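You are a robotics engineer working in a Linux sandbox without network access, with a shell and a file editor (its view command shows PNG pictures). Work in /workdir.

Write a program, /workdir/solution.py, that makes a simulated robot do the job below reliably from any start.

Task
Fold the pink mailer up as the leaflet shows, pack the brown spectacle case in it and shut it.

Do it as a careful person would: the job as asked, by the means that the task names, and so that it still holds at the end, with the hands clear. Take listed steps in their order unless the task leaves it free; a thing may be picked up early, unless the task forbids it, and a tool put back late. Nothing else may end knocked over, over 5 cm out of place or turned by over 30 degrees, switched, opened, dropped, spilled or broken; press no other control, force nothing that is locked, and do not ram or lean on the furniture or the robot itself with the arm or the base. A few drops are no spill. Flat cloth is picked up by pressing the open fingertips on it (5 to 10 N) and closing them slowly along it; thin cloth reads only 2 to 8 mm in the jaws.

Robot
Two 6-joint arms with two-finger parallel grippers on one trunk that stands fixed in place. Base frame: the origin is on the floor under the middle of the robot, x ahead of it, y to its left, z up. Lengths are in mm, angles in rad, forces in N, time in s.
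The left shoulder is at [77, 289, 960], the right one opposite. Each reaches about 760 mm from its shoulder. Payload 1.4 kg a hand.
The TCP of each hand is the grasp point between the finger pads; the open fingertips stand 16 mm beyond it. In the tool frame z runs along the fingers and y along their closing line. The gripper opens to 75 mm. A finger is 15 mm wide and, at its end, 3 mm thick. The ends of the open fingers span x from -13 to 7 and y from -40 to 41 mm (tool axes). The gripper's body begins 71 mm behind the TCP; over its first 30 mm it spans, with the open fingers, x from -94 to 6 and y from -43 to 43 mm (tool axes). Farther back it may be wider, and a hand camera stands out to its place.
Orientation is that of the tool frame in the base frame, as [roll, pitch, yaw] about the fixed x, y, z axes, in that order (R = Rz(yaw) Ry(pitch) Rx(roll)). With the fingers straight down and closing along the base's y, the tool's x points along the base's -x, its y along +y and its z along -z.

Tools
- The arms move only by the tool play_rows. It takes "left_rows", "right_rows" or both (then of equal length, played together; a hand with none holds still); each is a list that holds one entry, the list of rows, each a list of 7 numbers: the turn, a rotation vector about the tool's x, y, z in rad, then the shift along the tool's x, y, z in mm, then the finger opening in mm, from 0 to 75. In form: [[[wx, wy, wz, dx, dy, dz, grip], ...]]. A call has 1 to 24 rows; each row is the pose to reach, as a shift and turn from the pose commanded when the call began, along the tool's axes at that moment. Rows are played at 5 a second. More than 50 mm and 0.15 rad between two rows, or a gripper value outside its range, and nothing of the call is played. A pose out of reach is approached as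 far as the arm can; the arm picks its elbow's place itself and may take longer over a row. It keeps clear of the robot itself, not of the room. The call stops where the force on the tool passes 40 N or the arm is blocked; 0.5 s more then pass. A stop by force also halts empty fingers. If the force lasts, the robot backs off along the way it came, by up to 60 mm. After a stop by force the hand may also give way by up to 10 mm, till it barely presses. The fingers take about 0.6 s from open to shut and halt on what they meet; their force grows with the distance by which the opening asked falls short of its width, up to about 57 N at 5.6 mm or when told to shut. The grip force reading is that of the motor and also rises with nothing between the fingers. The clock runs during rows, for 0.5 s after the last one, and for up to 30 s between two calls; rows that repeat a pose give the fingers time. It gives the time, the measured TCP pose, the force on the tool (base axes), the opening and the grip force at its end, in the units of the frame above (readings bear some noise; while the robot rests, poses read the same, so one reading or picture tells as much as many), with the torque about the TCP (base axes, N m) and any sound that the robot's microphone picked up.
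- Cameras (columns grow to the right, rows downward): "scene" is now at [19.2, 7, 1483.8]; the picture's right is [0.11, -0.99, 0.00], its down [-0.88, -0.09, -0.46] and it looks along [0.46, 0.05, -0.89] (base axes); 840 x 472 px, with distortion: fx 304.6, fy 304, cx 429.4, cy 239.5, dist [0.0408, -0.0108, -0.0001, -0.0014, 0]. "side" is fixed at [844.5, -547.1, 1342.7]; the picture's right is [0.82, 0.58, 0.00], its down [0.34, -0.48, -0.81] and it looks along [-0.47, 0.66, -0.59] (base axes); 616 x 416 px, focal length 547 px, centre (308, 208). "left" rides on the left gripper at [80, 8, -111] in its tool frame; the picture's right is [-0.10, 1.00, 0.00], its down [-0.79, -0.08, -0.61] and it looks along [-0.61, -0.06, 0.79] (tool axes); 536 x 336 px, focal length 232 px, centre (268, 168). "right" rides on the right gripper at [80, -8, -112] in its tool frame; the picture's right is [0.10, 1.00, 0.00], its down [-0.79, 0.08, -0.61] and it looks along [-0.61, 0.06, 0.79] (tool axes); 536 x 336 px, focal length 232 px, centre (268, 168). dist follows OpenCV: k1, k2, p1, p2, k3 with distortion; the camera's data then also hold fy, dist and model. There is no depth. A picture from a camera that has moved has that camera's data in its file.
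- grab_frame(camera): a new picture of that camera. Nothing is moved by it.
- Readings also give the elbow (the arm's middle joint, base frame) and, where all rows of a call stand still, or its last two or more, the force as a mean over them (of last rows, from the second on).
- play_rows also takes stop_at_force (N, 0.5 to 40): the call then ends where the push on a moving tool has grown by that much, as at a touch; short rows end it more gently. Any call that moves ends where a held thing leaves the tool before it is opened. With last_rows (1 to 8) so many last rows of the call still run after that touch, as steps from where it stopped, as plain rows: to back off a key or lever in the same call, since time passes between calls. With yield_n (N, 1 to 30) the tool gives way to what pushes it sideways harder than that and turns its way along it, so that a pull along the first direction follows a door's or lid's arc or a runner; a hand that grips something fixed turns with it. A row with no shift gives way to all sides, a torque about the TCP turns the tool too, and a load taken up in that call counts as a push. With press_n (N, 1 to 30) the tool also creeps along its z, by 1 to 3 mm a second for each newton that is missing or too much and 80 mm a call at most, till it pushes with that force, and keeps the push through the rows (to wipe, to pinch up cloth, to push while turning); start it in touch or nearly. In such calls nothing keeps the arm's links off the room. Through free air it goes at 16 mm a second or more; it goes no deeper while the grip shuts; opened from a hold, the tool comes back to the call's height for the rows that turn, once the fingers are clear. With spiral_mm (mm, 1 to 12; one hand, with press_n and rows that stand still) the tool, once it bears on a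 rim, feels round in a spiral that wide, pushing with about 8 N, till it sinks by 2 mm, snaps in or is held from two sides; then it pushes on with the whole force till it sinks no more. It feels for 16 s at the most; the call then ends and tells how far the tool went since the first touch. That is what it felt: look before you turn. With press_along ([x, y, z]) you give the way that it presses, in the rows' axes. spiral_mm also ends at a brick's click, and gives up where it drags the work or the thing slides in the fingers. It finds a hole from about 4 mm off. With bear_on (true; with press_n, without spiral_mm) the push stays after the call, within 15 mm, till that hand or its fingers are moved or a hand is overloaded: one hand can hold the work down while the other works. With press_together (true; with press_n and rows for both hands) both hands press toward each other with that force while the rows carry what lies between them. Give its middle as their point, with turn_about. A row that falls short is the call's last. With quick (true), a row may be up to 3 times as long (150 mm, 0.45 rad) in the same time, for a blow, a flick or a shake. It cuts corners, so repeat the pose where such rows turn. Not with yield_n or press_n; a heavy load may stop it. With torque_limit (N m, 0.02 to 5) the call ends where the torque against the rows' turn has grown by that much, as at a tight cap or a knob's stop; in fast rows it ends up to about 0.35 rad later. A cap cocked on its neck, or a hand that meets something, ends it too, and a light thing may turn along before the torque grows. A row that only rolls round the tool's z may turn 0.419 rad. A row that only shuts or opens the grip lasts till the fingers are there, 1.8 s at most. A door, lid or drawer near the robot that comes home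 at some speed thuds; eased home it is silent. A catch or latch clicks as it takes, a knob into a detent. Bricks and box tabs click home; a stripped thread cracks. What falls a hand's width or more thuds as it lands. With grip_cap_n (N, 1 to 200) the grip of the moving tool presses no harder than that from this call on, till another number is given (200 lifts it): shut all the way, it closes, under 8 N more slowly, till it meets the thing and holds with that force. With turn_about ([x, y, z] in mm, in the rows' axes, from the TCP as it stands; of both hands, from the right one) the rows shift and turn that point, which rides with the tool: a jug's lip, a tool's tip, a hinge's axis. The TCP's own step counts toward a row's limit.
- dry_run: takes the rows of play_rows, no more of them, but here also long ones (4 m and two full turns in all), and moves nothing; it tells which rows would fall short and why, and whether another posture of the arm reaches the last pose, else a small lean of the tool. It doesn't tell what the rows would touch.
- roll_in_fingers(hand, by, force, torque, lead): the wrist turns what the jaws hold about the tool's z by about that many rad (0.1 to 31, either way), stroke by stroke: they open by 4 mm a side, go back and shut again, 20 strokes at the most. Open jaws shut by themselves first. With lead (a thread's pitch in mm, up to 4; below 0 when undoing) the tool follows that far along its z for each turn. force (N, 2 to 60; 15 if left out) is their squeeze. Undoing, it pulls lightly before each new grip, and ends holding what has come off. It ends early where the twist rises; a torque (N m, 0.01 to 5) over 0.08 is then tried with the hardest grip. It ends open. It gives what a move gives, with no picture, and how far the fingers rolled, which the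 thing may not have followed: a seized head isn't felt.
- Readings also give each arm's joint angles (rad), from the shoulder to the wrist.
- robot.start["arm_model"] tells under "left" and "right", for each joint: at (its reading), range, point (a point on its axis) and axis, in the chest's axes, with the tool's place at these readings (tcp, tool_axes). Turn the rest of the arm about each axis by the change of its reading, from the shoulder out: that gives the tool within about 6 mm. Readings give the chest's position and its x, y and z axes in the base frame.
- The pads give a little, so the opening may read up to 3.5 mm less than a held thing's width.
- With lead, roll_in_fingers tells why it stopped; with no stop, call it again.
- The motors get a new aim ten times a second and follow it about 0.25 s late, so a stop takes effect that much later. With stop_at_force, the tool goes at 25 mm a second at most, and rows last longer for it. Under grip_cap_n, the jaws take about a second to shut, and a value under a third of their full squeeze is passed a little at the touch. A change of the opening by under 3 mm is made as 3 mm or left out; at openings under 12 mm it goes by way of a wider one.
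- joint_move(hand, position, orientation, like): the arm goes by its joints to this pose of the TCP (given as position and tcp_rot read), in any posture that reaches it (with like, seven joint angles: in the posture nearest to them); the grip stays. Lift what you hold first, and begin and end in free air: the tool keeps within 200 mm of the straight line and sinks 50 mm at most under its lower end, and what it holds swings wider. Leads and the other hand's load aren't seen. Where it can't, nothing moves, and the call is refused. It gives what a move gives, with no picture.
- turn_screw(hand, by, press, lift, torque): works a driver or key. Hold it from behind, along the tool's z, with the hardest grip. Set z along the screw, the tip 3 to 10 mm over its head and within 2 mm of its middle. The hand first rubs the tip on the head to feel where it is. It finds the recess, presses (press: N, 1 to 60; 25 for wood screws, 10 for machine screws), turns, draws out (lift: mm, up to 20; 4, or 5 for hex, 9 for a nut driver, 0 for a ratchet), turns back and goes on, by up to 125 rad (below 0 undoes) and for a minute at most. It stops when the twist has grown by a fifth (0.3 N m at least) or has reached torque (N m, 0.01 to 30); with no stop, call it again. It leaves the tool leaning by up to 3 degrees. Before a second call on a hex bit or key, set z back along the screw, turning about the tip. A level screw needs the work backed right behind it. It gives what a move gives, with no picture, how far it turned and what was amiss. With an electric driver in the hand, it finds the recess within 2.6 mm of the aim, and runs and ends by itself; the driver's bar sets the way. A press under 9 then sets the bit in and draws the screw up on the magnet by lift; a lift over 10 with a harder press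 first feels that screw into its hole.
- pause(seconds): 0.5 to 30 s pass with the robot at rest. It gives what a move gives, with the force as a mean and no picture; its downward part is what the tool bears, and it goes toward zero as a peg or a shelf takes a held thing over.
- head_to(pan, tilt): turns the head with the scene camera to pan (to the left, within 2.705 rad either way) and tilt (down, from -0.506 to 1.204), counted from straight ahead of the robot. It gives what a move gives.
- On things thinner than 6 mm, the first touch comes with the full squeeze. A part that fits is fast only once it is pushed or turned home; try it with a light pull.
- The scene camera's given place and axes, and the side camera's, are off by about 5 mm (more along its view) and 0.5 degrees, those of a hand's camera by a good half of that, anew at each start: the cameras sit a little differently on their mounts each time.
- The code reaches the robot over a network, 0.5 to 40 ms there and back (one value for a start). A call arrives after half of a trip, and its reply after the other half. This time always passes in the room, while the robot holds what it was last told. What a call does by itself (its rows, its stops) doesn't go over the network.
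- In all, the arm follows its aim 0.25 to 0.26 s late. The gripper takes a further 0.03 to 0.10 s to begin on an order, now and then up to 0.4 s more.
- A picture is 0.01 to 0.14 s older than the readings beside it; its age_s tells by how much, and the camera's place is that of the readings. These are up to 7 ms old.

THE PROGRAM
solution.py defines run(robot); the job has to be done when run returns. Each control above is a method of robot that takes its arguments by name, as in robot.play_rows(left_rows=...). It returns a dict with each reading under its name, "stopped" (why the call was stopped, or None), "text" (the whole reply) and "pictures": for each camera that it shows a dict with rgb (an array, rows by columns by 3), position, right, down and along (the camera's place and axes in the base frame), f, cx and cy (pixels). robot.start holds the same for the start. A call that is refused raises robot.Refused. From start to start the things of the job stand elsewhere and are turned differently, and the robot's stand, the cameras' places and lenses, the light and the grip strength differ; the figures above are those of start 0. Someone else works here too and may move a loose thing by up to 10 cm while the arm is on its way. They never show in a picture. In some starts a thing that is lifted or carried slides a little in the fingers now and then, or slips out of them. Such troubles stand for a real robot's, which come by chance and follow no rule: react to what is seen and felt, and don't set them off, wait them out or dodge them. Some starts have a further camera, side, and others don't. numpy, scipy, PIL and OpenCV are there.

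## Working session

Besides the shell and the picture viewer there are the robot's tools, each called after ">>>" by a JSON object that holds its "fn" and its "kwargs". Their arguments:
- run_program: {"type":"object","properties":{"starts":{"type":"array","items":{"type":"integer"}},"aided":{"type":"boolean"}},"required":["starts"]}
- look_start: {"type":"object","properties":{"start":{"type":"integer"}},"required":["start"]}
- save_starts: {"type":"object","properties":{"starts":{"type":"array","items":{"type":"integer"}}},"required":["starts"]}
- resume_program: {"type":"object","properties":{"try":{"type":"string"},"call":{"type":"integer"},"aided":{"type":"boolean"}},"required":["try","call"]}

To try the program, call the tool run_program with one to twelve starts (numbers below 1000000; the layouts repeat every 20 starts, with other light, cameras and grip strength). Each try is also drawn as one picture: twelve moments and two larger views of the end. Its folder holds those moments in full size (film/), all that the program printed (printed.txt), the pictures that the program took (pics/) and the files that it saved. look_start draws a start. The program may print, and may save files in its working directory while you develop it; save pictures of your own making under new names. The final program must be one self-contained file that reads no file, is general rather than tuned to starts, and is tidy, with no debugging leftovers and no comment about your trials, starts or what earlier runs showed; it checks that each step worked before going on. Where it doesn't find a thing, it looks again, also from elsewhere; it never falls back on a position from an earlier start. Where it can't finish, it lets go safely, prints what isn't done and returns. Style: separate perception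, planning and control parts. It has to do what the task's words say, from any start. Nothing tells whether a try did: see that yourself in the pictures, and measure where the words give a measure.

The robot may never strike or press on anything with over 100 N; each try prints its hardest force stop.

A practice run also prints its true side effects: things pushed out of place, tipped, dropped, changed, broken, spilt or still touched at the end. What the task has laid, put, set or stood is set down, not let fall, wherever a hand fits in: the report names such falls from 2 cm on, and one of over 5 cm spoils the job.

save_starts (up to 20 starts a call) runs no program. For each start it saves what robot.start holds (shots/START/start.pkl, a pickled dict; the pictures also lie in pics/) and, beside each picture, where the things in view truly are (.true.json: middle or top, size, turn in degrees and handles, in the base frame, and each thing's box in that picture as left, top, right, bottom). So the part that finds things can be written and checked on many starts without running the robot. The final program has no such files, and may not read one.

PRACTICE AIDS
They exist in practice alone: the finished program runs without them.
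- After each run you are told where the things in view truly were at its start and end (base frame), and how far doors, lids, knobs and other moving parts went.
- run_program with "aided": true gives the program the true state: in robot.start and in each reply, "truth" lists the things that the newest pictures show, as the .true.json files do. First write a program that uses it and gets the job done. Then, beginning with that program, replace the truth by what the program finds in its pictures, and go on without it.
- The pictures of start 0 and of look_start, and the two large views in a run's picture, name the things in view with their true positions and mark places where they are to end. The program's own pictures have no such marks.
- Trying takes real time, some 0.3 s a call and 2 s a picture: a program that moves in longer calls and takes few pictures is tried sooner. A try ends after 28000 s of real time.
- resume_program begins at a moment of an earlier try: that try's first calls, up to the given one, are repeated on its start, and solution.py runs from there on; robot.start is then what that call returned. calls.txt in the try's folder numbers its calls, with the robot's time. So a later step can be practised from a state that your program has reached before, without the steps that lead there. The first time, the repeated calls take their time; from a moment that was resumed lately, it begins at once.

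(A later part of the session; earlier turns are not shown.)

```bash
cd /workdir; cat src/p6_plan.py
```

```text
# ------------------------------------------------------------------ planning


def stance(camera, lean_x=0.0, lean_y=0.0):
    """A hand pointing down, its camera toward that bearing, its wrist leant toward x and y."""
    return rotation(np.radians([-lean_y, lean_x, 0])) @ turn(Z, camera) @ np.diag([1.0, -1, -1])


def at(matrix, place, point=TIP, opening=0.0, **push):
    """The way that brings a point of the hand to a place."""
    return Way(pose(matrix, np.asarray(place, float) - matrix @ point), opening, point, **push)


def pad(matrix, toward, opening=OPEN):
    """The inner edge of the fingertip that lies in that direction."""
    return TIP + Y * np.sign(matrix[:, 1] @ toward) * opening / 2


HAND_HULL = np.vstack([finger_corners(1, OPEN), finger_corners(-1, OPEN), PALM, CAMERA_BODY])
INWARD = unit([1, 1, 0])


def is_clear(arm, joints, floor, depth):
    """Whether hand and wrist are above a height, off the robot's body and not too far in."""
    tool, axles, _ = arm.chain(joints)
    points = np.vstack([apply(tool, HAND_HULL), axles[3:] - [40, 0, 40]])
    return (points[:, 2].min() > floor and (points @ INWARD).max() < depth
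            and not ((points[:, 0] < 215) & (points[:, 2] < 875)).any()
            and np.linalg.norm(points[:, :2], axis=1).min() > 190
            and (joints > arm.limits[0] + 0.05).all() and (joints < arm.limits[1] - 0.05).all())


def rest_joints(arm):
    s = SIDES[arm.side]
    return arm.solve(pose(stance(180 - 20 * s), [270, 370 * s, 980]), arm.home)[0]


def survey_joints(arm, frame, seed, count=8):
    """Postures as unlike as may be, one after another, from which the hand sees the blank."""
    random, depth = np.random.default_rng(seed), frame[:3, 3] @ INWARD + 200
    start, options = rest_joints(arm), []
    for _ in range(600):
        target = apply(frame, [random.uniform(-60, 60), random.uniform(-30, 70), 0])
        home = bearing(arm.points[1] - target)
        toward, lean = home + random.uniform(-120, 120), random.uniform(0, 45)
        matrix = stance(home + random.uniform(-100, 100), lean * cos(toward), lean * sin(toward))
        camera = pose(matrix, [0, 0, 0]) @ arm.mount
        place = target - camera[:3, 2] * random.uniform(250, 340) - camera[:3, 3]
        if camera[2, 2] < -0.6:
            joints, miss = arm.solve(pose(matrix, place), start)
            if miss < 1 and 0.5 < joints[2] < 2.7 and is_clear(arm, joints, TABLE_Z + 80, depth):
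                options.append(joints)
        if len(options) == 60:
            break
    chosen = [np.median(options, 0)]
    while len(chosen) <= count:
        chosen.append(max(options, key=lambda a: min(np.linalg.norm(a - b) for b in chosen)))
    route, left = [start], chosen[1:]
    while left:
        route.append(left.pop(np.argmin([np.linalg.norm(a - route[-1]) for a in left])))
    return route[1:]


def lookout_joints(arm, target, toward, distance, near, steepest):
    """The posture in which the hand's camera looks at the target from that bearing.

    The picture begins so near before the target, which keeps the most of it clear of the fingers.
    """
    out = np.array([cos(toward), sin(toward), 0])
    for slant in range(steepest, 80, 5):
        eye = target + distance * (out * sin(slant) + Z * cos(slant))
        lean = bearing([eye[2] - TABLE_Z, distance * sin(slant) - near])
        matrix = stance(toward, *out[:2] * lean)
        joints, miss = arm.solve(pose(matrix, eye - matrix @ arm.mount[:3, 3]), arm.home)
        if miss < 1 and joints[2] > 0.4:
            break
    return joints


def work_frame(table, farther=0):
    """Where on the table the mailer is folded: between the arms, its lid away from them."""
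    footing = [(98, -56, 0), (0, -108, 0), (200, 0, 0)]
    for y in range(-20, 200, 5):
        frame = on_table(425 + farther, y, -70)
        if least_margin(table, apply(frame, footing)) > 20:
            return frame
    raise Trouble("there is no room on the table to fold the mailer")


def can_reach(arm, tools):
    joints = arm.home
    for tool in tools:
        joints, miss = arm.solve(tool, joints)
        if miss > 1 or joints[2] < 0.3:
            return False
    return True


def hovering(way):
    return way.raised(30).backed(35)


def easiest(options, scales, way_for, usable):
    """The usable way with the smallest options, or None."""
    ordered = sorted(product(*options), key=lambda option: np.linalg.norm(np.divide(option, scales)))
    return next(filter(usable, (way_for(*option) for option in ordered)), None)


def can_come_down(arm, frame, way):
    return can_reach(arm, [frame @ stage.tool for stage in (hovering(way), way.raised(30), way)])


def case_grasp(arm, case, place=None):
    """The jaws across the case, the wrist leaning toward its nearer end, so as to reach the place too."""
    end, flank = np.sign(apply(inverse(case), arm.points[1])[:2])

    def way_for(lean, tilt, along):
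        matrix = turn(X, -flank * tilt) @ stance(90 - 90 * end, end * lean)
        return at(matrix, [end * along, 0, 5 + 40 * sin(tilt) + max(lean - 33, 0) / 2], opening=OPEN)

    def usable(way):
        return can_come_down(arm, case, way) and (
            place is None or can_come_down(arm, case_frame(arm, place, way), way))

    return easiest(((0, 15, 30, 40, 47), (0, 6, 12), (0, 20, 40, 55)), (25, 8, 22), way_for, usable)


def case_hook(arm, case):
    """Both fingertips behind a case that lies too far off and broadside to be grasped."""
    end, flank = np.sign(apply(inverse(case), arm.points[1])[:2])

    def way_for(lean, skew, along):
        toward = flank * (90 - skew * end)
        return at(stance(toward, lean * cos(toward), lean * sin(toward)),
                  [end * along, -flank * (42 + 37 * sin(skew)), 18], TIP_EDGE, OPEN)

    return easiest(((30, 40, 45, 50), (0, 15, 30), (0, 20, 40)), (25, 15, 20), way_for,
                   lambda way: can_come_down(arm, case, way))


def case_frame(arm, place, grasp):
    """The case at a place, with the end by which it's grasped toward the arm's shoulder."""
    return on_table(*place[:2], bearing(arm.points[1] - place) + 180 * (grasp.tool[0, 0] < 0))


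def seat_way(held):
    """Sets the held case down on the base, the wrist leaning to the right and away from the lid."""
    level = max((pose(turn(Z, yaw), [0.5, 2, BOARD]) @ held.tool for yaw in (0, 180)), key=lambda tool: tool[0, 0])
    tilt = 17 - np.degrees(np.arcsin(level[1, 2]))
    return at(turn(X, tilt) @ level[:3, :3], apply(level, TIP) + Z * 12 * abs(sin(tilt)))


def packed_grasp(case):
    return Way(case @ at(turn(X, 15) @ stance(0, 25), [15, 2, 12]).tool, 64)


def pressing(arm, place, **push):
    """A shut hand on a place near the table, leaning toward its shoulder as far as it must."""
    home = arm.points[1] - place
    lean, toward = np.clip((np.linalg.norm(home[:2]) - 430) / 3.8, 0, 50), bearing(home)
    return at(stance(toward, lean * cos(toward), lean * sin(toward)), place, **push)


def drag_tracks(arms, table, frame, goal):
    """For each hand, the track of a spot on the blank by which it's slid toward the goal."""
    spots = np.array(list(product(range(-190, 191, 20), range(-90, 251, 20), [BOARD])))
    rim = 18 * np.array([(cos(a), sin(a), 0) for a in range(0, 360, 45)])
    spots = spots[(panel_at(spots[:, None] + rim) >= 0).all(1)]
    for share in (1, 0.6, 0.3):
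        tracks = np.stack([apply(between(frame, goal, part), spots)
                           for part in np.linspace(0, share, 9)], 1)
        usable = np.array([t[:, 0].min() > 315 and least_margin(table, t) > 25 for t in tracks])
        reach = [np.linalg.norm(tracks - arm.points[1], axis=2).max(1) for arm in arms.values()]
        strain = [np.where(usable & (r < 635), np.maximum(r, 520), np.inf) for r in reach]
        apart = tracks[:, None] - tracks[None]
        span = np.linalg.norm(apart[:, :, 0], axis=-1)
        cost = np.where((span > 200) & (apart[..., 1].min(-1) > 150),
                        strain[0][:, None] + strain[1] - span / 3, np.inf)
        if np.isfinite(cost.min()):
            return dict(zip(arms, tracks[list(np.unravel_index(cost.argmin(), cost.shape))]))
    raise Trouble("the blank is out of the hands' reach")


def drag_ways(arm, track, press):
    """The ways of a hand that comes down on a spot, and of one that slides it along a track."""
    down, length = -Z * press, np.linalg.norm(track[-1] - track[0])
    drive = (track[-1] - track[0]) / max(length, 10)
    return ([pressing(arm, track[0] + Z * 50), pressing(arm, track[0] + Z * 4),
             pressing(arm, track[0], force=down)],
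            [pressing(arm, place, force=down + 0.5 * press * drive, drive=drive)
             for place in [*track, track[-1]]])


def lift_landing(arm, frame, out):
    """Open fingers astride a side flap: one comes down inside its top crease, one beyond its edge.

    The wrist leans toward the robot as far as the arm needs for the pivot and the camera has room.
    """
    for lean in (15, 22, 29, 35):
        matrix = turn(np.cross(out, Z), -4.5) @ stance(270, 0, -lean)
        way = at(matrix, out * 134.5 + Z * (BOARD + 5 * sin(lean - 15)), pad(matrix, -out), OPEN)
        if (can_reach(arm, [frame @ lift_way(way, out, tilt).tool for tilt in (0, 25, 50)])
                or apply(frame @ way.tool, CAMERA_BODY)[:, 0].min() < 270):
            break
    return [way.raised(80), way.raised(12), way.raised(4), way.pushing(-Z * 15)]


def lift_way(landed, out, tilt, press=21):
    """The hand pivots on the inner fingertip, so that the outer one takes the flap's edge up."""
    return at(turn(np.cross(out, Z), tilt) @ landed.tool[:3, :3], landed.place(), landed.point,
              landed.opening, force=-Z * press)


def flap_lift_ways():
    """Jaws outside the left flap and over it, then with the blank tilted a lot and a little."""
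    outside, under = (astride("left", out, 7, 30, 45, 2) for out in (220, 194))
    return [outside, under] + [at(turn(X, -tilt) @ under.tool[:3, :3], [-out, 0, height], under.point)
                               for tilt, out, height in ((6, 190, 110), (4, 197, 50))]


def front_pinch_ways():
    """Jaws that slide over the lifted front wall and shut on it, bending it up."""
    matrix = turn(X, 40) @ stance(0, 30)
    return [at(matrix, [28, y, z], pad(matrix, -Y, opening), opening) for y, z, opening in
            ((-91, 6, 62), (-90, 6, 45), (-89, 7, 30), (-80, 13, 15), (-68, 22, 0))]


def through(keys, step=16):
    """Rows of numbers filled in between, so that the first one changes by a step at most."""
    keys = np.array(keys, float)
    rows = [keys[0]]
    for a, b in zip(keys, keys[1:]):
        count = max(1, int(np.ceil(abs(b[0] - a[0]) / step)))
        rows += [a + (b - a) * (k + 1) / count for k in range(count)]
    return rows


def folding(rests, folds, panel, spot, matrix, point=TIP, opening=0.0, stay=0.0):
    """The way that holds creases at the given angles by pushing on a spot of a panel's outside.

    stay is a further force toward the crease, which keeps the finger on and the mailer down.
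    """
    poses = panel_poses({**rests, **folds})
    frame, (creases, axes) = poses[NAMES.index(panel)], crease_lines(poses)
    place = apply(frame, [*spot, -BOARD / 2])
    levers = [np.cross(axes[j], place - creases[j]) for j in map(NAMES.index, folds)]
    moments = [crease_moment(name, angle, rests.get(name, 0)) for name, angle in folds.items()]
    force = np.linalg.lstsq(levers, moments, rcond=None)[0] - frame[:3, :3] @ PANELS[panel][2] * stay
    return at(matrix, place, point, opening, force=force, drive=frame[:3, 2])


def rolling(rests, folds, panel, edge, matrix, opening, stay=0.0, depth=13, back=False):
    """A finger that takes a panel along by its edge and rolls over that onto its face.

    It reaches past the edge by the depth, and pushes with the pad of the outer finger
    or else with the back of the inner one.
    """
    out, frame = PANELS[panel][2], panel_poses({**rests, **folds})[NAMES.index(panel)]
    facing = Y * np.sign(matrix[:, 1] @ -out)
    tip = TIP + facing * (opening / 2 + 2.5 if back else -opening / 2)
    shank = tip + depth * (0.27 * back * facing - Z)
    if matrix @ (tip - shank) @ frame[:3, 2] > 0:
        return folding(rests, folds, panel, edge - out[:2] * depth, matrix, tip, opening, stay)
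    askew = 1 - (matrix @ facing @ frame[:3, 2]) ** 2
    return folding(rests, folds, panel, edge, matrix, shank, opening, stay + 2.5 * askew ** 0.5)


def holding(place, force, *lean):
    """A shut hand that comes down on the base to keep it from sliding."""
    way = at(stance(*lean), [*place, BOARD])
    above = way.backed(90)
    return [above.shifted(-Y * max(above.place()[1] + 30, 0)), way.raised(14), way.raised(4),
            way.pushing(-Z * force)]


def blend(angle, marks, *stances):
    """The stance that lies among those given as the angle does among their marks."""
    return stance(*(np.interp(angle, marks, values) for values in zip(*stances)))


def scoop_ways(rests, angles):
    """Open jaws reach over the lid's left rim, and the lower one takes it up."""
    def way(angle):
        matrix = blend(angle, [15, 88], (270, -62, -10), (235, -69, -20))
        return folding(rests, {"back": angle}, "back", (-82, 128), matrix, pad(matrix, -Z), OPEN)

    return [way(angle) for angle in angles]


def braced(hold, ways):
    """The ways of a holding hand that takes up the sideways push of the other one."""
    return [hold.pushing(-0.7 * way.force * [1, 1, 0]) for way in ways]


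def back_wall_ways(rests, angles):
    def way(angle):
        matrix = blend(angle, [45, 70, 100, 135, 160], (278, -67, -5), (273, -62, 6), (268, -52, 14), (268, -46, 14), (268, -24, 8))
        spot = [np.interp(angle, [70, 120], ends) for ends in ([-64, -64], [130, 110])]
        return folding(rests, {"back": angle}, "back", spot, matrix)

    return [way(angle) for angle in angles]


def squaring_ways(rests):
    """The left hand comes in behind the back wall and pushes it upright."""
    ways = [folding(rests, {"back": angle}, "back", (-77, 100), blend(angle, [60, 95], (285, -44, 13), (280, -44, 8)),
                    TIP_EDGE) for angle in np.linspace(rests["back"] - 8, 96, 5)]
    behind = ways[0].shifted([0, 8, 0])
    return [behind.shifted([-85, -55, 65]), behind.shifted([-58, -4, 12]), behind], ways


def front_grasp(side):
    return at(flanking(side, 23), [-33 * SIDES[side], -56.5, 30], opening=36)


def front_wall_ways(rests, angles):
    def way(angle):
        matrix = blend(angle, [60, 110], (23, 39, -25), (23, 39, -45))
        return rolling(rests, {"front": angle}, "front", np.array([62, -108.0]), matrix, 20, 1)

    return [way(angle) for angle in angles]


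def finger_edges(side, opening):
    """Points along the four long edges of one finger."""
    corners = finger_corners(side, opening).reshape(-1, 4, 3)
    return np.vstack([np.linspace(a, b, 6).reshape(-1, 3) for a, b in zip(corners[:3], corners[1:])])


def nudging(rests, folds, panel, spot, matrix, finger=0, opening=0):
    """Shut fingers, or the one given, push on a panel's outside with whichever part leads.

    The spot is where the tip lies over the panel.
    """
    index = NAMES.index(panel)
    points = np.vstack([finger_edges(side, opening) for side in ([finger] if finger else (1, -1))])
    axes = panel_poses({**rests, **folds})[index, :3, :3]
    flat = (points - TIP - Y * finger * opening / 2) @ matrix.T @ axes + [*spot, 0]
    lead = np.where(panel_at(flat) == index, flat[:, 2], -np.inf).argmax()
    return folding(rests, folds, panel, flat[lead, :2], matrix, points[lead], opening)


def ear_way(rests, ear, angle, matrix):
    spot = [np.interp(angle, [70, 130], ends) for ends in ([138, 135], [69, 76])]
    return nudging(rests, {ear: angle}, ear, np.sign(PANELS[ear][3][0]) * spot, matrix)


EAR_STANCES = {"left back ear": ((248, -46, -5), (273, -39, -23), (276, -8, -38)),
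               "left front ear": ((318, -30, -6), (268, -38, -13), (210, -40, -3)),
               "right back ear": ((224, 35, -23), (228, 42, -22), (236, 12, -40)),
               "right front ear": ((232, 31, -12), (275, 40, -14), (305, 47, -3))}
EAR_HOLDS = {"right": ((78, 0), 14, -5, 36, -4), "left": ((-65, -3), 14, 186, -20, 0)}


def ear_ways(rests, ear, angles):
    return [ear_way(rests, ear, angle, blend(angle, [20, 70, 158], *EAR_STANCES[ear])) for angle in angles]


WALL_HOLDS = {"left": ((-42, -6), 17, 270, -10, -23), "right": ((32, -12), 17, 268, 8, -24)}


def astride(side, out, height, opening, lean, tilt=30, swivel=0):
    """Jaws astride a side flap, placed by the tip of the outer finger and leaning outward."""
    s = -SIDES[side]
    matrix = turn(Z, -swivel * s) @ turn(Y, lean * s) @ stance(270, 0, -tilt)
    return at(matrix, [out * s, 0, height], pad(matrix, X * s, opening), opening)


def roll_grasp(side):
    return astride(side, 112, 24, 36, 0, 40)


def on_outer_wall(angle, radius):
    """How far out and how high a place on a side wall's outer face lies."""
    return (98 + radius * cos(angle) + BOARD / 2 * sin(angle),
            BOARD / 2 + radius * sin(angle) - BOARD / 2 * cos(angle))


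def sheathing(side, push, *row):
    deeper, lift = turn(Y, -row[3] * SIDES[side]) @ -Z, turn(Y, -row[3] * SIDES[side]) @ X * SIDES[side]
    return astride(side, *row).pushing(push * (deeper + 0.7 * lift), deeper)


def sheathe_ways(rests, side):
    """Open jaws slide over the lifted side flap as far as its top crease, raising it a little."""
    out, _, height = np.abs(apply(panel_poses(rests)[NAMES.index(f"{side} inner")], X * -206.5 * SIDES[side]))
    if height > 38:
        rows = [(0, out + 35, height + 10, 44, 38, 27), (1, out + 8, height - 25, 44, 38, 27)]
    else:
        rows = [(0, 220, 7, 36, 42, 5, 16), (1, 196, 7, 36, 42, 5, 16), (3, 172, 6, 34, 42, 8, 10),
                (2, 162, 11, 30, 40, 14, 4), (3, 153, 19, 27, 35, 21)]
    return [sheathing(side, *row) for row in (*rows, (3, 145, 26, 24, 30, 27))]


def clamp_ways(side, radius):
    """The jaws close on the flap, their tips that far from the outer wall's foot."""
    return [sheathing(side, push, *on_outer_wall(34, radius), opening, 27) for push, opening in ((3, 21), (2, 13), (2, 5))]


def crease_ways(side, radius):
    """The shut jaws keep the flap straight while they lay the outer wall down and take it up again."""
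    ways = []
    for angle, lean, push in ((26, 14, -2), (17, 2, -3), (8, -9, -4), (3, -18, -6), (15, -14, 0),
                              (35, -12, 1), (52, -12, 2), (64, -12, 2), (50, -4, 0), (34, 8, 0)):
        way = astride(side, *np.add(on_outer_wall(angle, radius), [0, 1]), 3, lean)
        ways.append(way.pushing(turn(Y, angle * SIDES[side]) @ Z * push))
    return ways


def stand_ways(side, angles):
    """With the flap between the wide open jaws, the outer finger stands the outer wall up."""
    inward = [turn(Y, angle * SIDES[side]) @ Z for angle in angles]
    return [astride(side, *on_outer_wall(angle, 44 - angle / 15), OPEN, np.interp(angle, [45, 89], [45, 58]),
                    np.interp(angle, [30, 75], [18, 30])).pushing(2 * way, way) for angle, way in zip(angles, inward)]


def roll_over_ways(side):
    """The outer finger backs the outer wall while the inner one takes the inner wall down."""
    return [astride(side, 100, height, opening, lean).pushing(-Z * press + X * 1.5 * SIDES[side], -Z)
            for height, opening, lean, press in ((38, 56, 59, 0), (38, 53, 46, 0), (39, 50, 34, 1), (39, 46, 18, 2),
                                                 (35, 42, 7, 3), (29, 36, 2, 3), (24, 30, 0, 3), (21, 23, 0, 2))]


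def crimp_way(side, lean, squeeze, press):
    """The jaws, shut on the roll, lean inward, so that the inner finger drags the inner wall down."""
    s, depth = -SIDES[side], 30
    opening = (8.4 + depth * sin(lean)) / cos(lean)
    way = astride(side, 99.4, 52, opening, -lean)
    corner = way.point - Z * depth / cos(30)
    return at(way.tool[:3, :3], way.place() - Y * depth * sin(30) / cos(30), corner, force=-Z * press,
              torque=-Y * s * squeeze * (depth + 4) * min(lean / 6, 1))


def flanking(side, lean):
    """A hand that comes in from its own side of the mailer, its jaws astride the lid."""
    s = -SIDES[side]
    return stance(90 - 90 * s, lean * s)


def flap_grip_ways(rests, side, flap):
    """Open jaws slide over the edge of one of the lid's flaps."""
    s = -SIDES[side]
    spot, lean = ((22 * s, 238), 42) if flap == "tuck" else ((110 * s, 165), 52)
    flat = {**rests, flap: 0, "back": 90, "lid": 0}
    way = at(flanking(side, lean), apply(panel_poses(flat)[NAMES.index(flap)], [*spot, 0]), opening=40)
    return [turned(flat, rests, flap, way.backed(length)) for length in (85, 45, 0)]


def turned(rests, folds, panel, way):
    """The way of a hand that rides on a panel, once creases are folded to new angles."""
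    before, after = (panel_poses(angles)[NAMES.index(panel)] for angles in (rests, {**rests, **folds}))
    return Way(after @ inverse(before) @ way.tool, way.opening)


WING_FOLDS = [{"left wing": angle, "right wing": angle} for angle in (20, 36, 53, 70, 86, 42)]
TUCK_FOLDS = [{"tuck": angle} for angle in (20, 34, 48, 62, 76, 37)]


def wing_way(rests, side, angle, swung):
    """One finger takes a wing round; as the hand swings (0 to 1), the other gets behind the lid.

    Unswung, it bears on the wing's edge and so pushes the light mailer only sideways.
    """
    s, wing = -SIDES[side], f"{side} wing"
    matrix = between(pose(turn(Y, 32 * s) @ stance(270, 0, -40), 0), pose(flanking(side, 55), 0), swung)
    radius = np.interp(angle, [30, 80], [31, 28]) + 6 * min(2 * swung, 1)
    opening = radius * sin(max(angle, 90)) + np.interp(angle, [100, 130], [13, 7])
    way = nudging(rests, {wing: angle}, wing, (s * (87.5 + radius), 168), matrix[:3, :3], s, opening)
    push = -X * s * np.interp(angle - rests[wing], [0, 45], [0, 2.5]) * sin(max(angle, 90))
    return Way(way.tool, opening, way.point, push, -X * s)


def wing_ways(rests, side):
    """The ways by which a hand comes to a bent wing, takes it round to the lid, and lets it go."""
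    s = -SIDES[side]
    stages = [*((angle, 0) for angle in np.linspace(rests[f"{side} wing"] - 12, 92, 6)),
              (93, 0.25), (94, 0.5), (95, 0.75), *((angle, 1) for angle in (97, 112, 127, 142, 155, 166))]
    ways = [wing_way(rests, side, *stage) for stage in stages]
    matrix = ways[-1].tool[:3, :3]
    out = [at(matrix, [x * s, y, 113], pad(matrix, Y, opening), opening)
           for x, y, opening in ((64, 62, 22), (72, 63, 42), (82, 66, 66))]
    return ([ways[0].shifted([40 * s, -20, 40]), ways[0].shifted([12 * s, 0, 0]), ways[0]],
            ways[1:], [*out, out[-1].backed(70)])


def counter_ways(rests, wing, grip, count):
    """The hand that holds one wing bends it in, which keeps the mailer from turning as the other is pushed."""
    angles = [min(rests[wing] + min(5 * k, 22), np.interp(k, [4, 7], [112, 93])) for k in range(count)]
    return [Way(turned(rests, {wing: angle}, wing, grip).tool, 0, force=-Z * 2.5) for angle in angles]


def on_lid(folds, x, y):
    """A place on the outside of the lid or its tuck flap."""
    panel = "tuck" if y > PANELS["tuck"][1][1] else "lid"
    return apply(panel_poses({"back": 90, **folds})[NAMES.index(panel)], [x, y, -BOARD / 2])


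LID_AJAR = 58


def lid_crease_ways(rests):
    """The right hand takes the lid down, first by its tuck flap, where a push is steep enough not to slide it."""
    keys = [(-5, 0, 252, 25, 25, 0), (6, 8, 251, 24, 28, 0.7), (20, 12, 249, 21, 33, 0.9), (42, 10, 246, 16, 38, 0.9),
            (60, 10, 243, 12, 40, 1), (78, 10, 240, 8, 40, 1)]
    ways = []
    for lid, bent, y, back, lean, force in through(keys, 9):
        if lid > rests["lid"] - 12:
            folds = {"lid": lid, "tuck": rests["tuck"] + bent}
            ways.append(at(turn(X, back) @ flanking("right", lean), on_lid(folds, 10, y), TIP_EDGE,
                           force=turn(X, min(lid + folds["tuck"], 90)) @ -Y * force))
    return ways


def lid_way(lid, force, radius=56):
    """The left hand bears on the lid."""
    down = turn(X, lid) @ -Y
    return at(flanking("left", 50), on_lid({"lid": lid}, -10, 107.5 + radius), TIP_EDGE,
              force=down * force, drive=down)


def hook_way(lid, force, backing=0.0, slack=0.0):
    """One finger of the left hand backs the mailer, and the other one bears on the lid, but for the slack."""
    front, rear = on_lid({"lid": lid}, 10, 161), np.array([10, 58.5, 41])
    opening = min(np.linalg.norm(rear - front) / cos(16) + slack, OPEN)
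    matrix = turn(X, bearing((rear - front)[1:])) @ turn(Z, 16) @ flanking("left", 57)
    down = turn(X, lid) @ -Y
    return at(matrix, front, TIP_EDGE - Y * (opening / 2 - slack), opening, force=down * force - Y * backing, drive=down)


def tuck_crease_ways(rests):
    """Both hands' ways: the back of the right one's fingers takes the tuck flap in by its edge."""
    lefts, rights = [], []
    for tuck in (*np.linspace(rests["tuck"], 128, 10), 128):
        slope, force = LID_AJAR + tuck, np.interp(tuck - rests["tuck"], [-5, 45], [0, 5.5])
        edge, lean = on_lid({"lid": LID_AJAR, "tuck": tuck}, -8, 262.5), np.interp(slope, [135, 160, 188], [2, 14, 30])
        depth, push = min(12, edge[2] - 62), turn(X, lean - 24) @ Y
        tip = edge - Z * depth - Y * (2.5 + depth * np.interp(slope, [135, 175], [0.3, -0.1]))
        rights.append(at(turn(X, lean) @ flanking("right", 45), tip, TIP_EDGE, force=push * force, drive=push))
        bearing_down = np.interp(slope, [110, 188], [0.8, 4.5])
        lefts.append(hook_way(LID_AJAR + 2, bearing_down, 0.8 * force - 0.35 * bearing_down))
    return lefts, rights


def tuck_in_ways(rests):
    """Both hands' ways: the right one's tip takes the tuck flap in by its face and rides down with it.

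    The tip keeps its hold at first only while the lid springs against it, so the hook bears late.
    """
    lefts, rights, bent = [], [], rests["tuck"]
    for lid, tuck, slack, back in ((48, bent - 12, 11, 20), (55, bent + 3, 11, 20), (62, bent + 12, 11, 22), (62, 82, 11, 26),
                                   (60, 92, 10, 30), (58, 101, 4, 32), (57, 110, 0, 32), (56, 119, 0, 32), (56, 119, 0, 32), (56, 119, 0, 32),
                                   (62, 119, 0, 32), (67, 119, 0, 34), (71, 117, 0, 36), (73, 112, 0, 38), (73, 102, 0, 40)):
        way = folding({**rests, "back": 90}, {"lid": lid, "tuck": tuck}, "tuck", (-8, 248), turn(X, back) @ flanking("right", 35),
                      TIP_EDGE - Y * 2.5)
        rights.append(way if tuck > bent else way.shifted(0))
        lefts.append(hook_way(59 if slack else lid + 2, 0 if slack else 1.5, max(way.force[1] - 1.5, 0), slack))
    return lefts, rights


def packing_frame(table, farther):
    """Where on the table the tray is packed and shut: near by, its lid pointing away."""
    footing = [(70, -35, 0), (-70, -35, 0)]
    for step in range(0, 150, 5):
        x, y = 398 + farther + step / 4, step
        frame = on_table(x, y, bearing([x, y]) * 0.5 - 87)
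        if least_margin(table, apply(frame, footing)) > 20:
            return frame
    raise Trouble("there is no room on the table to pack the mailer")
```

```bash
cd /workdir; cat src/p8_steps.py; cat src/p9_main.py
```

```text
# ------------------------------------------------------------------ the job


HANDOVER = np.array([540, -60, TABLE_Z])
PARKING = np.array([314, 104, 0])
SEARCH_PLACES = {"right": [(620, -250), (560, -50), (420, 50)], "left": [(520, 100), (380, 150)]}


def search_views(bench):
    """The scene camera's view, then those of the hands from over the table."""
    bench.rest(*SIDES)
    yield bench.view("scene")
    for side, places in SEARCH_PLACES.items():
        for x, y in places:
            yield bench.peer(side, np.array([x, y, TABLE_Z]))
        bench.rest(side)


def locate_case(bench):
    """Finds the case from afar, then from near by with the right hand's camera."""
    case = next((case for case in map(find_case, search_views(bench)) if case is not None), None)
    if case is None:
        raise Trouble("the case can't be found")
    if "left" in bench.watching:
        bench.rest("left")
    near = find_case(bench.peer("right", case[:3, 3]), case[:3, 3])
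    return case if near is None else near


def take_case(bench, side, case, grasp):
    """Grasps the case and lifts it off the table; returns the hand's way in the case's frame."""
    bench.approach(case, **{side: hovering(grasp)})
    bench.hands.follow(case, {side: [grasp.raised(30), grasp]})
    bench.hands.grip(side, 0, 30, 3)
    held = Way(inverse(case) @ bench.hands.tool(side), 0)
    if abs(bench.hands.width(side) - CASE[1]) > 7:
        raise Trouble("the case isn't in the jaws")
    bench.hands.follow(case, {side: [held.raised(18)]})
    return held


def move_case(bench, side, case, grasp, place):
    held, goal = take_case(bench, side, case, grasp), case_frame(bench.arms[side], place, grasp)
    bench.hands.follow(goal, {side: [held.raised(18), held.pushing(-Z * 2)]}, step=16)
    rep(bench, side, 'set', cams=())
    bench.hands.grip(side, OPEN, rows=2)
    bench.hands.follow(goal, {side: [grasp, grasp.raised(30), hovering(grasp)]})


def pull_case(bench, side, case, hook):
    pulled = hook.shifted(unit(hook.tool[:3, 0] * [1, 1, 0]) * 115)
    bench.approach(case, **{side: hovering(hook)})
    bench.hands.follow(case, {side: [hook.raised(30), hook, pulled, pulled.raised(70)]}, step=8)


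def fetch_case(bench, case, place):
    """Brings the case to a place, or at least nearer to the right hand."""
    for side, goal in (("right", place), ("right", HANDOVER), ("left", HANDOVER)):
        grasp = case_grasp(bench.arms[side], case, goal)
        if grasp:
            return move_case(bench, side, case, grasp, goal)
    for side in ("right", "left"):
        hook = case_hook(bench.arms[side], case)
        if hook:
            return pull_case(bench, side, case, hook)
    raise Trouble("the case is out of reach")


def park_case(bench, place):
    """Sets the case aside, where it's clear of the folding and easy to take."""
    for _ in range(5):
        case = locate_case(bench)
        print('case', case[:2, 3].round(), round(heading(case)), 'goal', place[:2].round(), TRUTH['C']['centre'], TRUTH['C']['yaw'], TRUTH['C']['tilt'])
        if np.linalg.norm(case[:2, 3] - place[:2]) < 25:
            return
        bench.attempt(fetch_case, case, place)
    raise Trouble("the case can't be set aside")


def slide_blank(bench, work):
    """Two fingertips slide the blank toward the work frame."""
    tracks = drag_tracks(bench.arms, bench.table, bench.frame, work)
    plans = {side: drag_ways(bench.arms[side], track, 9) for side, track in tracks.items()}
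    bench.approach(ROOM, **{side: down[0] for side, (down, _) in plans.items()})
    bench.hands.follow(ROOM, {side: down for side, (down, _) in plans.items()})
    bench.hands.drive(ROOM, {side: along for side, (_, along) in plans.items()}, step=10)
    bench.rise(60, *SIDES)
    bench.overlook()


def lift_side_flap(bench, side):
    """Pinches the flat inner wall against its crease and pivots, so that it keeps a set."""
    out = X * -SIDES[side]
    landing = lift_landing(bench.arms[side], bench.frame, out)
    bench.hold(side, landing)
    landed = bench.here(side, landing[0].point)
    bench.move(side, [lift_way(landed, out, tilt) for tilt in (-1.5, -0.5)])
    bench.hands.grip(side, 0, 13, 6)
    for tilts in ((0.5, 1.5, 2.5, 4, 6), (9, 13, 18), (24, 30), (36,), (42,), (48,)):
        ways = [lift_way(landed, out, tilt) for tilt in tilts]
        if bench.hands.width(side) < 32 or not can_reach(bench.arms[side], [bench.frame @ ways[-1].tool]):
            break
        bench.move(side, ways, grip=0, step=2, grip_cap_n=14 if tilts[0] < 9 else 20)
    rep(bench, side, 'up', cams=())
    bench.hands.grip(side, OPEN)
    bench.move(side, [lift_way(landed, out, 15, 5), lift_way(landed, out, 15, 0).raised(50)], grip=OPEN)


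def lift_front_wall(bench):
    """The left hand tilts the blank by its flap, so that the right one can take the front wall."""
    outside, under, lifted, lowered = flap_lift_ways()
    bench.hold("left", [outside.raised(90), outside.raised(12), outside, under])
    bench.hands.grip("left", 0, 15, 2)
    bench.move("left", [lifted], grip=0)
    pinch = front_pinch_ways()
    bench.hold("right", [pinch[0].backed(110), pinch[0]])
    rep(bench, 'right', 'under', pinch[0].point); zs(bench)
    bench.move("left", [lowered], grip=0)
    bench.move("right", pinch[1:], grip_cap_n=200)
    bench.hands.grip("right", 0, 30, 2)
    rep(bench, 'right', 'clamp')
    bench.move("left", [under.raised(8)], grip=0)
    bench.hands.grip("left", 36, rows=1)
    bench.move("left", [outside.shifted([-10, 0, 4]), outside.shifted([-20, 0, 60])])
    bench.move("right", [pinch[-1].pushing(-Z * 4)])
    rep(bench, 'right', 'press')
    bench.move("right", [*pinch[-2::-1], pinch[0].backed(110)], grip_cap_n=200)


def scoop_back_wall(bench):
    """A press on the lifted front wall tips the lid off the table, so that a finger gets under."""
    rests = bench.angles
    hold = holding((-10, -8), 18, 12, 8, -33)
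    touch, flat = (at(hold[-1].tool[:3, :3], [-25, -56.5 - 32 * cos(a), BOARD + 32 * sin(a)])
                   for a in (rests["front"], 0))
    bench.hold("right", [touch.raised(70), touch.raised(8), touch, flat.pushing(-Z * 6)])
    rep(bench, 'right', 'seesaw', cams=('side',))
    under = scoop_ways(rests, [8])[0].shifted([4, -4, 0])
    bench.hold("left", [under.shifted([-90, -40, 90]), under.shifted([-72, -5, 25]), under.shifted([-62, 0, 0]), under])
    rep(bench, 'left', 'under', under.point, cams=('side',))
    bench.move("right", [flat, touch.raised(15), hold[-1].raised(45), *hold[1:]])
    rep(bench, 'right', 'hold', cams=('side',))
    bench.drive(left=scoop_ways(rests, [20, 32, 44, 56, 68, 78, 86, 88]))
    rep(bench, 'left', 'end', under.point, cams=('side',))
    back = scoop_ways({**rests, "back": 43}, [70, 55, 43])
    clear = back[-1].shifted([0, 10, -10])
    bench.move("left", [*back, clear, clear.shifted([-85, -10, 25]), clear.shifted([-100, -40, 80])])
    bench.leave("right")


def raise_back_wall(bench):
    """Folds the back wall far over, so that it springs back to about upright."""
    rests = bench.angles
    rest = rests["back"]
    hold = holding((20, -33), 12, 11, 28, -42)
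    bench.hold("right", hold)
    ways = back_wall_ways(rests, [*np.linspace(rest - 8, 110, 8), 119, 128, 136, 143, 149, 152, 152])
    behind = ways[0].shifted(np.array([0, sin(rest), -cos(rest)]) * np.interp(rest, [45, 80], [26, 10]) + Z * 4)
    bench.hold("left", [behind.shifted([-120, -40, 80]), behind.shifted([-100, -5, 20]), behind.shifted([-50, 7, -1]), behind.shifted([0, 10, -3])])
    bench.drive(left=ways, right=braced(hold[-1], ways))
    rep(bench, 'left', 'end', cams=())
    back = back_wall_ways({**rests, "back": 78}, [132, 117, 102, 89, 78])
    bench.move_both(left=back, right=[hold[-1]])
    bench.move("left", [back[-1].shifted([0, 22, -3]), back[-1].shifted([-60, 30, 20]), back[-1].shifted([-110, 15, 60])])
    bench.leave("right")


def raise_front_wall(bench):
    rests = bench.angles
    hold = holding((0, 13), 19, 182, -26, -8)
    ways = front_wall_ways(rests, [*np.linspace(rests["front"], 130, 10), 140, 148, 156, 163, 168, 168])
    bench.hold("left", hold)
    bench.hold("right", [ways[0].shifted([0, -30, 70]), ways[0].shifted([0, -14, 3]), ways[0].shifted([0, -3, 0])])
    bench.drive(right=ways, left=braced(hold[-1], ways))
    rep(bench, 'right', 'end', cams=())
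    back = front_wall_ways({**rests, "front": 90}, [145, 130, 115, 100, 88])
    bench.move_both(right=back, left=[hold[-1]])
    bench.move("right", [back[-1].shifted([0, -15, 5]), back[-1].shifted([20, -25, 70])])
    bench.leave("left")


def fold_ears(bench, side, ears):
    """One hand holds the base while the other bends ears in far enough to stay."""
    rests = dict(bench.angles)
    bench.hold(OTHER[side], holding(*EAR_HOLDS[OTHER[side]]))
    for ear in ears:
        ways = ear_ways(rests, ear, [*np.linspace(rests[ear] - 25, 140, 10), 152, 158])
        above = ways[0].backed(100) if "back" in ear else ways[0].raised(70)
        if ear == ears[0]:
            bench.approach(**{side: above})
        bench.move(side, [above, ways[0].backed(0)])
        bench.drive(**{side: ways[1:]})
        rep(bench, side, 'end', cams=('side',))
        rests[ear] = 78
        back = ear_ways(rests, ear, [140, 120, 100])
        bench.move(side, [*back, back[-1].backed(100)])
    bench.leave(OTHER[side])


def take_front_wall(bench, side):
    grasp = front_grasp(side)
    bench.hold(side, [grasp.raised(90), grasp.raised(30), grasp])
    bench.hands.grip(side, 0, 15, 3)


def leave_front_wall(bench, side):
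    bench.hands.grip(side, front_grasp(side).opening, rows=2)
    bench.move(side, [front_grasp(side).raised(90)])


def shift_tray(bench, goal):
    """Takes the tray by its front wall and slides it to a frame."""
    take_front_wall(bench, "left")
    held = Way(bench.here("left").tool, 0)
    bench.frame = goal
    bench.move("left", [held], step=6)
    leave_front_wall(bench, "left")


def square_walls(bench):
    """Sets front and back wall upright against each other, so that their ears stand low enough for the rolls."""
    come, push = squaring_ways(bench.angles)
    take_front_wall(bench, "right")
    bench.hold("left", come)
    bench.drive(2, left=push)
    rep(bench, 'left', 'end', TIP_EDGE)
    bench.move("left", [push[2].shifted([0, 8, 0]), *come[::-1]])
    leave_front_wall(bench, "right")


def hold_tray(bench, side):
    """A hand keeps the tray in place: by the roll on its side if that is closed, else by the base."""
    if not is_closed(bench.angles, side):
        return bench.hold(side, holding(*WALL_HOLDS[side]))
    grasp = roll_grasp(side)
    bench.hold(side, [grasp.raised(90), grasp.raised(40), grasp])
    bench.hands.grip(side, 0, 30, 3)
    bench.move(side, [Way(bench.here(side).tool, 0, force=-Z * 10)])
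    bench.frame = bench.frame @ pose(np.eye(3), X * (bench.here(side).place() - apply(grasp.tool, TIP)))


def release_tray(bench, side):
    if is_closed(bench.angles, side):
        bench.move(side, [bench.here(side)])
        bench.hands.grip(side, roll_grasp(side).opening, rows=2)
    bench.leave(side)


def crease_side_wall(bench, side):
    """Breaks in the creases at the outer wall's top and foot, which the softer third one would spare."""
    hold_tray(bench, OTHER[side])
    sheathe = sheathe_ways(bench.angles, side)
    bench.hold(side, [sheathe[0].raised(90), sheathe[0].raised(12), sheathe[0]])
    bench.drive(5, **{side: sheathe[1:]})
    for radius in np.arange(52, 68, 4) + 5 * is_closed(bench.angles, OTHER[side]):
        bench.drive(5, **{side: clamp_ways(side, radius)})
        bench.hands.grip(side, 0, 45, 5)
        rep(bench, side, 'clamp', sheathe[-1].point)
        if all(bench.reaches(side, way, 15, step=5, grip=0) for way in crease_ways(side, min(radius, 57))):
            bench.felt.add(f"{side} wall creased")
            break
        bench.hands.grip(side, 21)
    bench.hands.grip(side, 30)
    here = bench.here(side)
    bench.move(side, [here.backed(0), here.backed(90)])
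    release_tray(bench, OTHER[side])


def crimp_side_wall(bench, side):
    """The shut jaws lean inward till the tabs click, then ease off. Returns whether they did."""
    for lean in range(0, 37, 4):
        bench.move(side, [crimp_way(side, lean, 57, min(4 + lean / 2, 12))], grip_cap_n=200)
        clicked = "click" in bench.hands.reading["text"]
        if clicked:
            break
    rep(bench, side, f'crimp{lean}')
    for cap in (57, 38, 22, 10):
        bench.move(side, [crimp_way(side, lean + 5, cap, cap / 5)], grip_cap_n=cap)
        bench.hands.grip(side, 0, cap, 2)
    way = crimp_way(side, lean + 5, 0, 0)
    way.opening = bench.hands.width(side) + 14
    bench.move(side, [way], grip_cap_n=200)
    bench.hands.grip(side, way.opening, rows=2)
    bench.move(side, [way.backed(25), way.backed(45), way.backed(45).raised(50)])
    return clicked


def close_side_wall(bench, side):
    """Stands the outer wall up and rolls the inner one over the ears, till its tabs click."""
    rests, other = bench.angles, OTHER[side]
    hold_tray(bench, other)
    stand = stand_ways(side, np.linspace(min(rests[f"{side} outer"], 25) - 10, 89, 5))
    bench.hold(side, [stand[0].backed(90), stand[0].backed(0)])
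    for ways in (stand[1:], roll_over_ways(side)):
        bench.drive(6, **{side: ways})
    for cap in (12, 30):
        bench.move(side, [crimp_way(side, 0, cap, 2)], grip_cap_n=cap)
        bench.hands.grip(side, 0, cap, 3)
        rep(bench, side, 'squeeze', stand[0].point)
    if bench.hands.width(side) < 5:
        raise Trouble(f"the {side} wall isn't in the jaws")
    release_tray(bench, other)
    bench.rest(other)
    if crimp_side_wall(bench, side):
        bench.angles = {**rests, **locked({**rests, **roll(side, 90, 179)})}


def pack_case(bench):
    case = locate_case(bench)
    grasp = case_grasp(bench.arms["right"], case)
    print('case', case[:2, 3].round(), round(heading(case)), TRUTH['C']['centre'], TRUTH['C']['yaw'])
    if grasp is None:
        fetch_case(bench, case, apply(bench.frame, PARKING))
        return
    seated = seat_way(take_case(bench, "right", case, grasp))
    for shift in ([225, 10, 18], [215, -10, 72], [0, -10, 72]):
        bench.move("right", [seated.shifted(shift)], step=20)
        if abs(bench.hands.width("right") - CASE[1]) > 7:
            raise Trouble("the case has slipped")
        rep(bench, 'right', 'over', cams=())
    bench.move("right", [seated.raised(55)])
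    seat_case(bench, seated)


def centre_case(bench):
    """Takes the packed case again and sets it in the middle, so that the wings have room."""
    grasp = packed_grasp(bench.case)
    bench.hold("right", [grasp.shifted([30, -30, 110]), grasp.raised(55), grasp])
    bench.hands.grip("right", 0, 30, 3)
    held = Way(bench.here("right").tool, 0)
    bench.move("right", [held.raised(6)])
    seat_case(bench, seat_way(Way(inverse(bench.case) @ held.tool)))


def seat_case(bench, seated):
    bench.move("right", [seated.raised(8), seated.pushing(-Z * 3)])
    rep(bench, 'right', 'down')
    seated.opening = 62
    bench.hands.grip("right", 62, rows=2)
    bench.move("right", [seated, seated.raised(55), seated.shifted([30, -30, 110])])


def bend_flaps(bench, flaps, stages):
    """Each hand named takes a flap of the lid and leads it through folds, so that they keep a set."""
    rests = bench.angles
    entries = {side: flap_grip_ways(rests, side, flap) for side, flap in flaps.items()}
    bench.approach(**{side: ways[0] for side, ways in entries.items()})
    bench.move_both(**entries)
    bench.hands.play({side: [(bench.hands.goal[side], NO_LOAD, 0)] * 3 for side in flaps}, grip_cap_n=30)
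    for folds in stages:
        ways = {side: turned(rests, folds, flap, entries[side][-1]) for side, flap in flaps.items()}
        press = -Z * 4 / len(flaps) * (folds is not stages[-1])
        bench.hands.follow(bench.frame, {side: [way.pushing(press)] for side, way in ways.items()}, grip=0)
        rep(bench, list(flaps)[0], 'bend')
    bench.move_both(**{side: [way, way, way.backed(60)] for side, way in ways.items()})
    rep(bench, list(flaps)[0], 'free')


def bend_wings(bench):
    bend_flaps(bench, {side: f"{side} wing" for side in SIDES}, WING_FOLDS)


def bend_tuck(bench):
    bend_flaps(bench, {"left": "tuck"}, TUCK_FOLDS)


def double_wing(bench, side):
    """While the other wing is held, a bent wing is folded flat on the lid, so that it stays square."""
    other = OTHER[side]
    hold = flap_grip_ways(bench.angles, other, f"{other} wing")
    come, push, leave = wing_ways(bench.angles, side)
    bench.hold(other, hold)
    bench.hands.grip(other, 0, 30, 3)
    counter = counter_ways(bench.angles, f"{other} wing", hold[-1], len(push))
    bench.hold(side, come)
    bench.drive(3, **{side: push, other: [braced(held, [way])[0] for held, way in zip(counter, push)]})
    bench.hands.grip(side, 0, 40, 3)
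    rep(bench, side, 'flat', push[-1].point)
    bench.move(other, [counter[0]])
    bench.move(side, leave)
    rep(bench, side, 'free', push[-1].point)
    bench.move(other, [hold[-1], *hold[::-1]])


def crease_lid(bench):
    """Takes the lid down once, so that it stays half shut."""
    ways = lid_crease_ways(bench.angles)
    bench.hold("right", [ways[0].shifted([15, 5, 35]), ways[0].shifted([0, 6, 8])])
    bench.move("right", ways, step=8)
    rep(bench, 'right', 'lower', TIP_EDGE)
    bench.move("right", [ways[-1].shifted([0, 8, 40]), ways[-1].shifted([0, 30, 85]), ways[-1].shifted([40, 30, 110])])


def hook_lid(bench, hook):
    bench.hold("left", [hook.shifted([-110, 35, 70]), hook.shifted([0, 22, 28]), hook.shifted([0, 10, 4]), hook.shifted([0, 3, 0])])


def unhook_lid(bench):
    bench.move("left", bench.entries["left"][::-1])


def fold_tuck(bench):
    """While the left hand holds the lid ajar, the right one takes the tuck flap well past square."""
    hook, fold = tuck_crease_ways(bench.angles)
    hook_lid(bench, hook[0])
    bench.hold("right", [fold[0].shifted([60, -22, 40]), fold[0].shifted([0, -14, 4])])
    bench.chase(left=hook[:1] * 2 + hook, right=[fold[0].shifted([0, -y, 4]) for y in (6, 0)] + fold)
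    rep(bench, 'right', 'bent', TIP_EDGE)
    bench.move_both(right=[way.shifted(0) for way in fold[-2:1:-2]] + [fold[1].shifted([0, -15, 0])], left=[hook[0].shifted([0, 5, 0])])
    bench.move("right", bench.entries["right"])
    unhook_lid(bench)


def shut_lid(bench):
    """The left hand brings the lid down while the right one steers the tuck flap inside the front wall."""
    hook, tuck = tuck_in_ways(bench.angles)
    hook_lid(bench, hook[0])
    bench.hold("right", [tuck[0].shifted([50, -15, 40]), tuck[0].shifted([0, 0, 8])])
    bench.chase(left=hook, right=tuck)
    rep(bench, 'right', 'in', TIP_EDGE)
    way = bench.here("right")
    bench.move_both(right=[way.shifted([0, -20, 8]), way.shifted([70, -40, 40])], left=[hook_way(78, 4)])
    rep(bench, 'left', 'alone', hook[0].point)
    bench.drive(6, left=[hook_way(lid, 5) for lid in (82, 88)])
    rep(bench, 'left', 'shut', hook[0].point)
    unhook_lid(bench)


def press_lid(bench):
    """Presses the lid home near its front edge."""
    touch = lid_way(bench.angles["lid"], 0, 92)
    bench.hold("left", [touch.raised(60), touch.raised(10), touch])
    bench.move("left", [lid_way(90, 2, 92), lid_way(90, 10, 92)], step=4)
    rep(bench, 'left', 'home', TIP_EDGE)
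    bench.felt.add("lid pressed")
    bench.rise(50, "left")


class Task:
    """A step with its details, whether it is done, and how often it may be tried."""

    def __init__(self, done, tries, step, *details):
        self.done, self.tries, self.step, self.details = done, tries, step, details
        self.name = " ".join([*step.__name__.split("_"), *(word for word in details if isinstance(word, str))])


class Aid(Task):
    """A task that only prepares the next one, and is passed over when its tries are spent."""


def wall_tasks(bench, work):
    angles = bench.angles
    if angles["back"] < 25:
        slack = 1 if lift_of(angles, "left") < 12 else 1.8
        yield Aid(is_near(bench.frame, work, 6 * slack, 18 * slack), 8, slide_blank, work)
        for side in SIDES:
            yield Task(lift_of(angles, side) > 13, 8, lift_side_flap, side)
    yield Task(angles["front"] > 13, 5, lift_front_wall)
    yield Task(angles["back"] > 30, 4, scoop_back_wall)
    eased = 18 * any(angles[ear] > 50 for ear in EAR_STANCES)
    yield Task(angles["back"] > 62 - eased, 4, raise_back_wall)
    yield Task(angles["front"] > 70 - eased, 4, raise_front_wall)


def side_tasks(bench, work):
    angles = bench.angles
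    yield Aid(is_near(bench.frame, work, 8, 22), 2, shift_tray, work)
    for side in SIDES:
        enough = 50 if lift_of(angles, "right") > 65 else 66
        ears = [ear for ear in (f"{side} back ear", f"{side} front ear") if angles[ear] < enough]
        yield Task(not ears, 4, fold_ears, side, ears)
    for side in ("right", "left"):
        yield Task(lift_of(angles, side) > 65 and f"{side} wall creased" in bench.felt, 4, crease_side_wall, side)
        yield Aid(is_closed(angles, "right") or angles["back"] > 74 and angles["front"] > 82, 3, square_walls)
        yield Task(is_closed(angles, side), 5, close_side_wall, side)


def packing_tasks(bench):
    angles, packing = bench.angles, packing_frame(bench.table, bench.elbow_room)
    yield Task(bench.case is not None, 5, pack_case)
    yield Aid(abs(bench.case[0, 3] - 2) < (6 if angles["right wing"] < 25 else 8.5) or angles["tuck"] > 20, 2, centre_case)
    yield Aid(is_near(bench.frame, packing, 8, 22), 2, shift_tray, packing)
    yield Task(min(angles["left wing"], angles["right wing"]) > 28, 3, bend_wings)
    for side in SIDES:
        yield Task(angles[f"{side} wing"] > 86, 3, double_wing, side)
    yield Task(angles["tuck"] > 20, 3, bend_tuck)
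    yield Task(False, 3, crease_lid)


def agenda(bench):
    """The tasks in the leaflet's order, as the mailer now stands."""
    angles, work = bench.angles, work_frame(bench.table, bench.elbow_room)
    if not is_tray(angles):
        yield from wall_tasks(bench, work)
        yield from side_tasks(bench, work)
    if angles["lid"] < 25:
        yield from packing_tasks(bench)
    yield Task(angles["tuck"] > 50, 4, fold_tuck)
    yield Task(angles["lid"] > 68, 6, shut_lid)
    yield Task(angles["lid"] > 87 and "lid pressed" in bench.felt, 3, press_lid)


def work_through(bench):
    """Does the first task that isn't done and looks at what came of it, till none is left."""
    tries, aids = Counter(), Counter()
    while True:
        task = next((task for task in agenda(bench) if not task.done and aids[task.name] < task.tries), None)
        if task is None:
            return
        if isinstance(task, Aid):
            aids[task.name] += 1
        else:
            tries[task.name] += 1
            aids.clear()
        if tries[task.name] > task.tries:
            raise Trouble(f"the step '{task.name}' doesn't succeed")
        print('>>', task.name, tries[task.name] + aids[task.name])
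        bench.attempt(task.step, *task.details)
        bench.look()


def do_job(bench):
    bench.survey()
    park_case(bench, apply(work_frame(bench.table), PARKING))
    bench.overlook()
    bench.look()
    work_through(bench)
    bench.rest(*SIDES)


def run(robot):
    bench = Bench(robot)
    try:
        do_job(bench)
        print("The case is packed and the mailer is shut.")
    except (Trouble, robot.Refused) as trouble:
        bench.hands.back_off()
        print(f"The job isn't done: {trouble}.")
```

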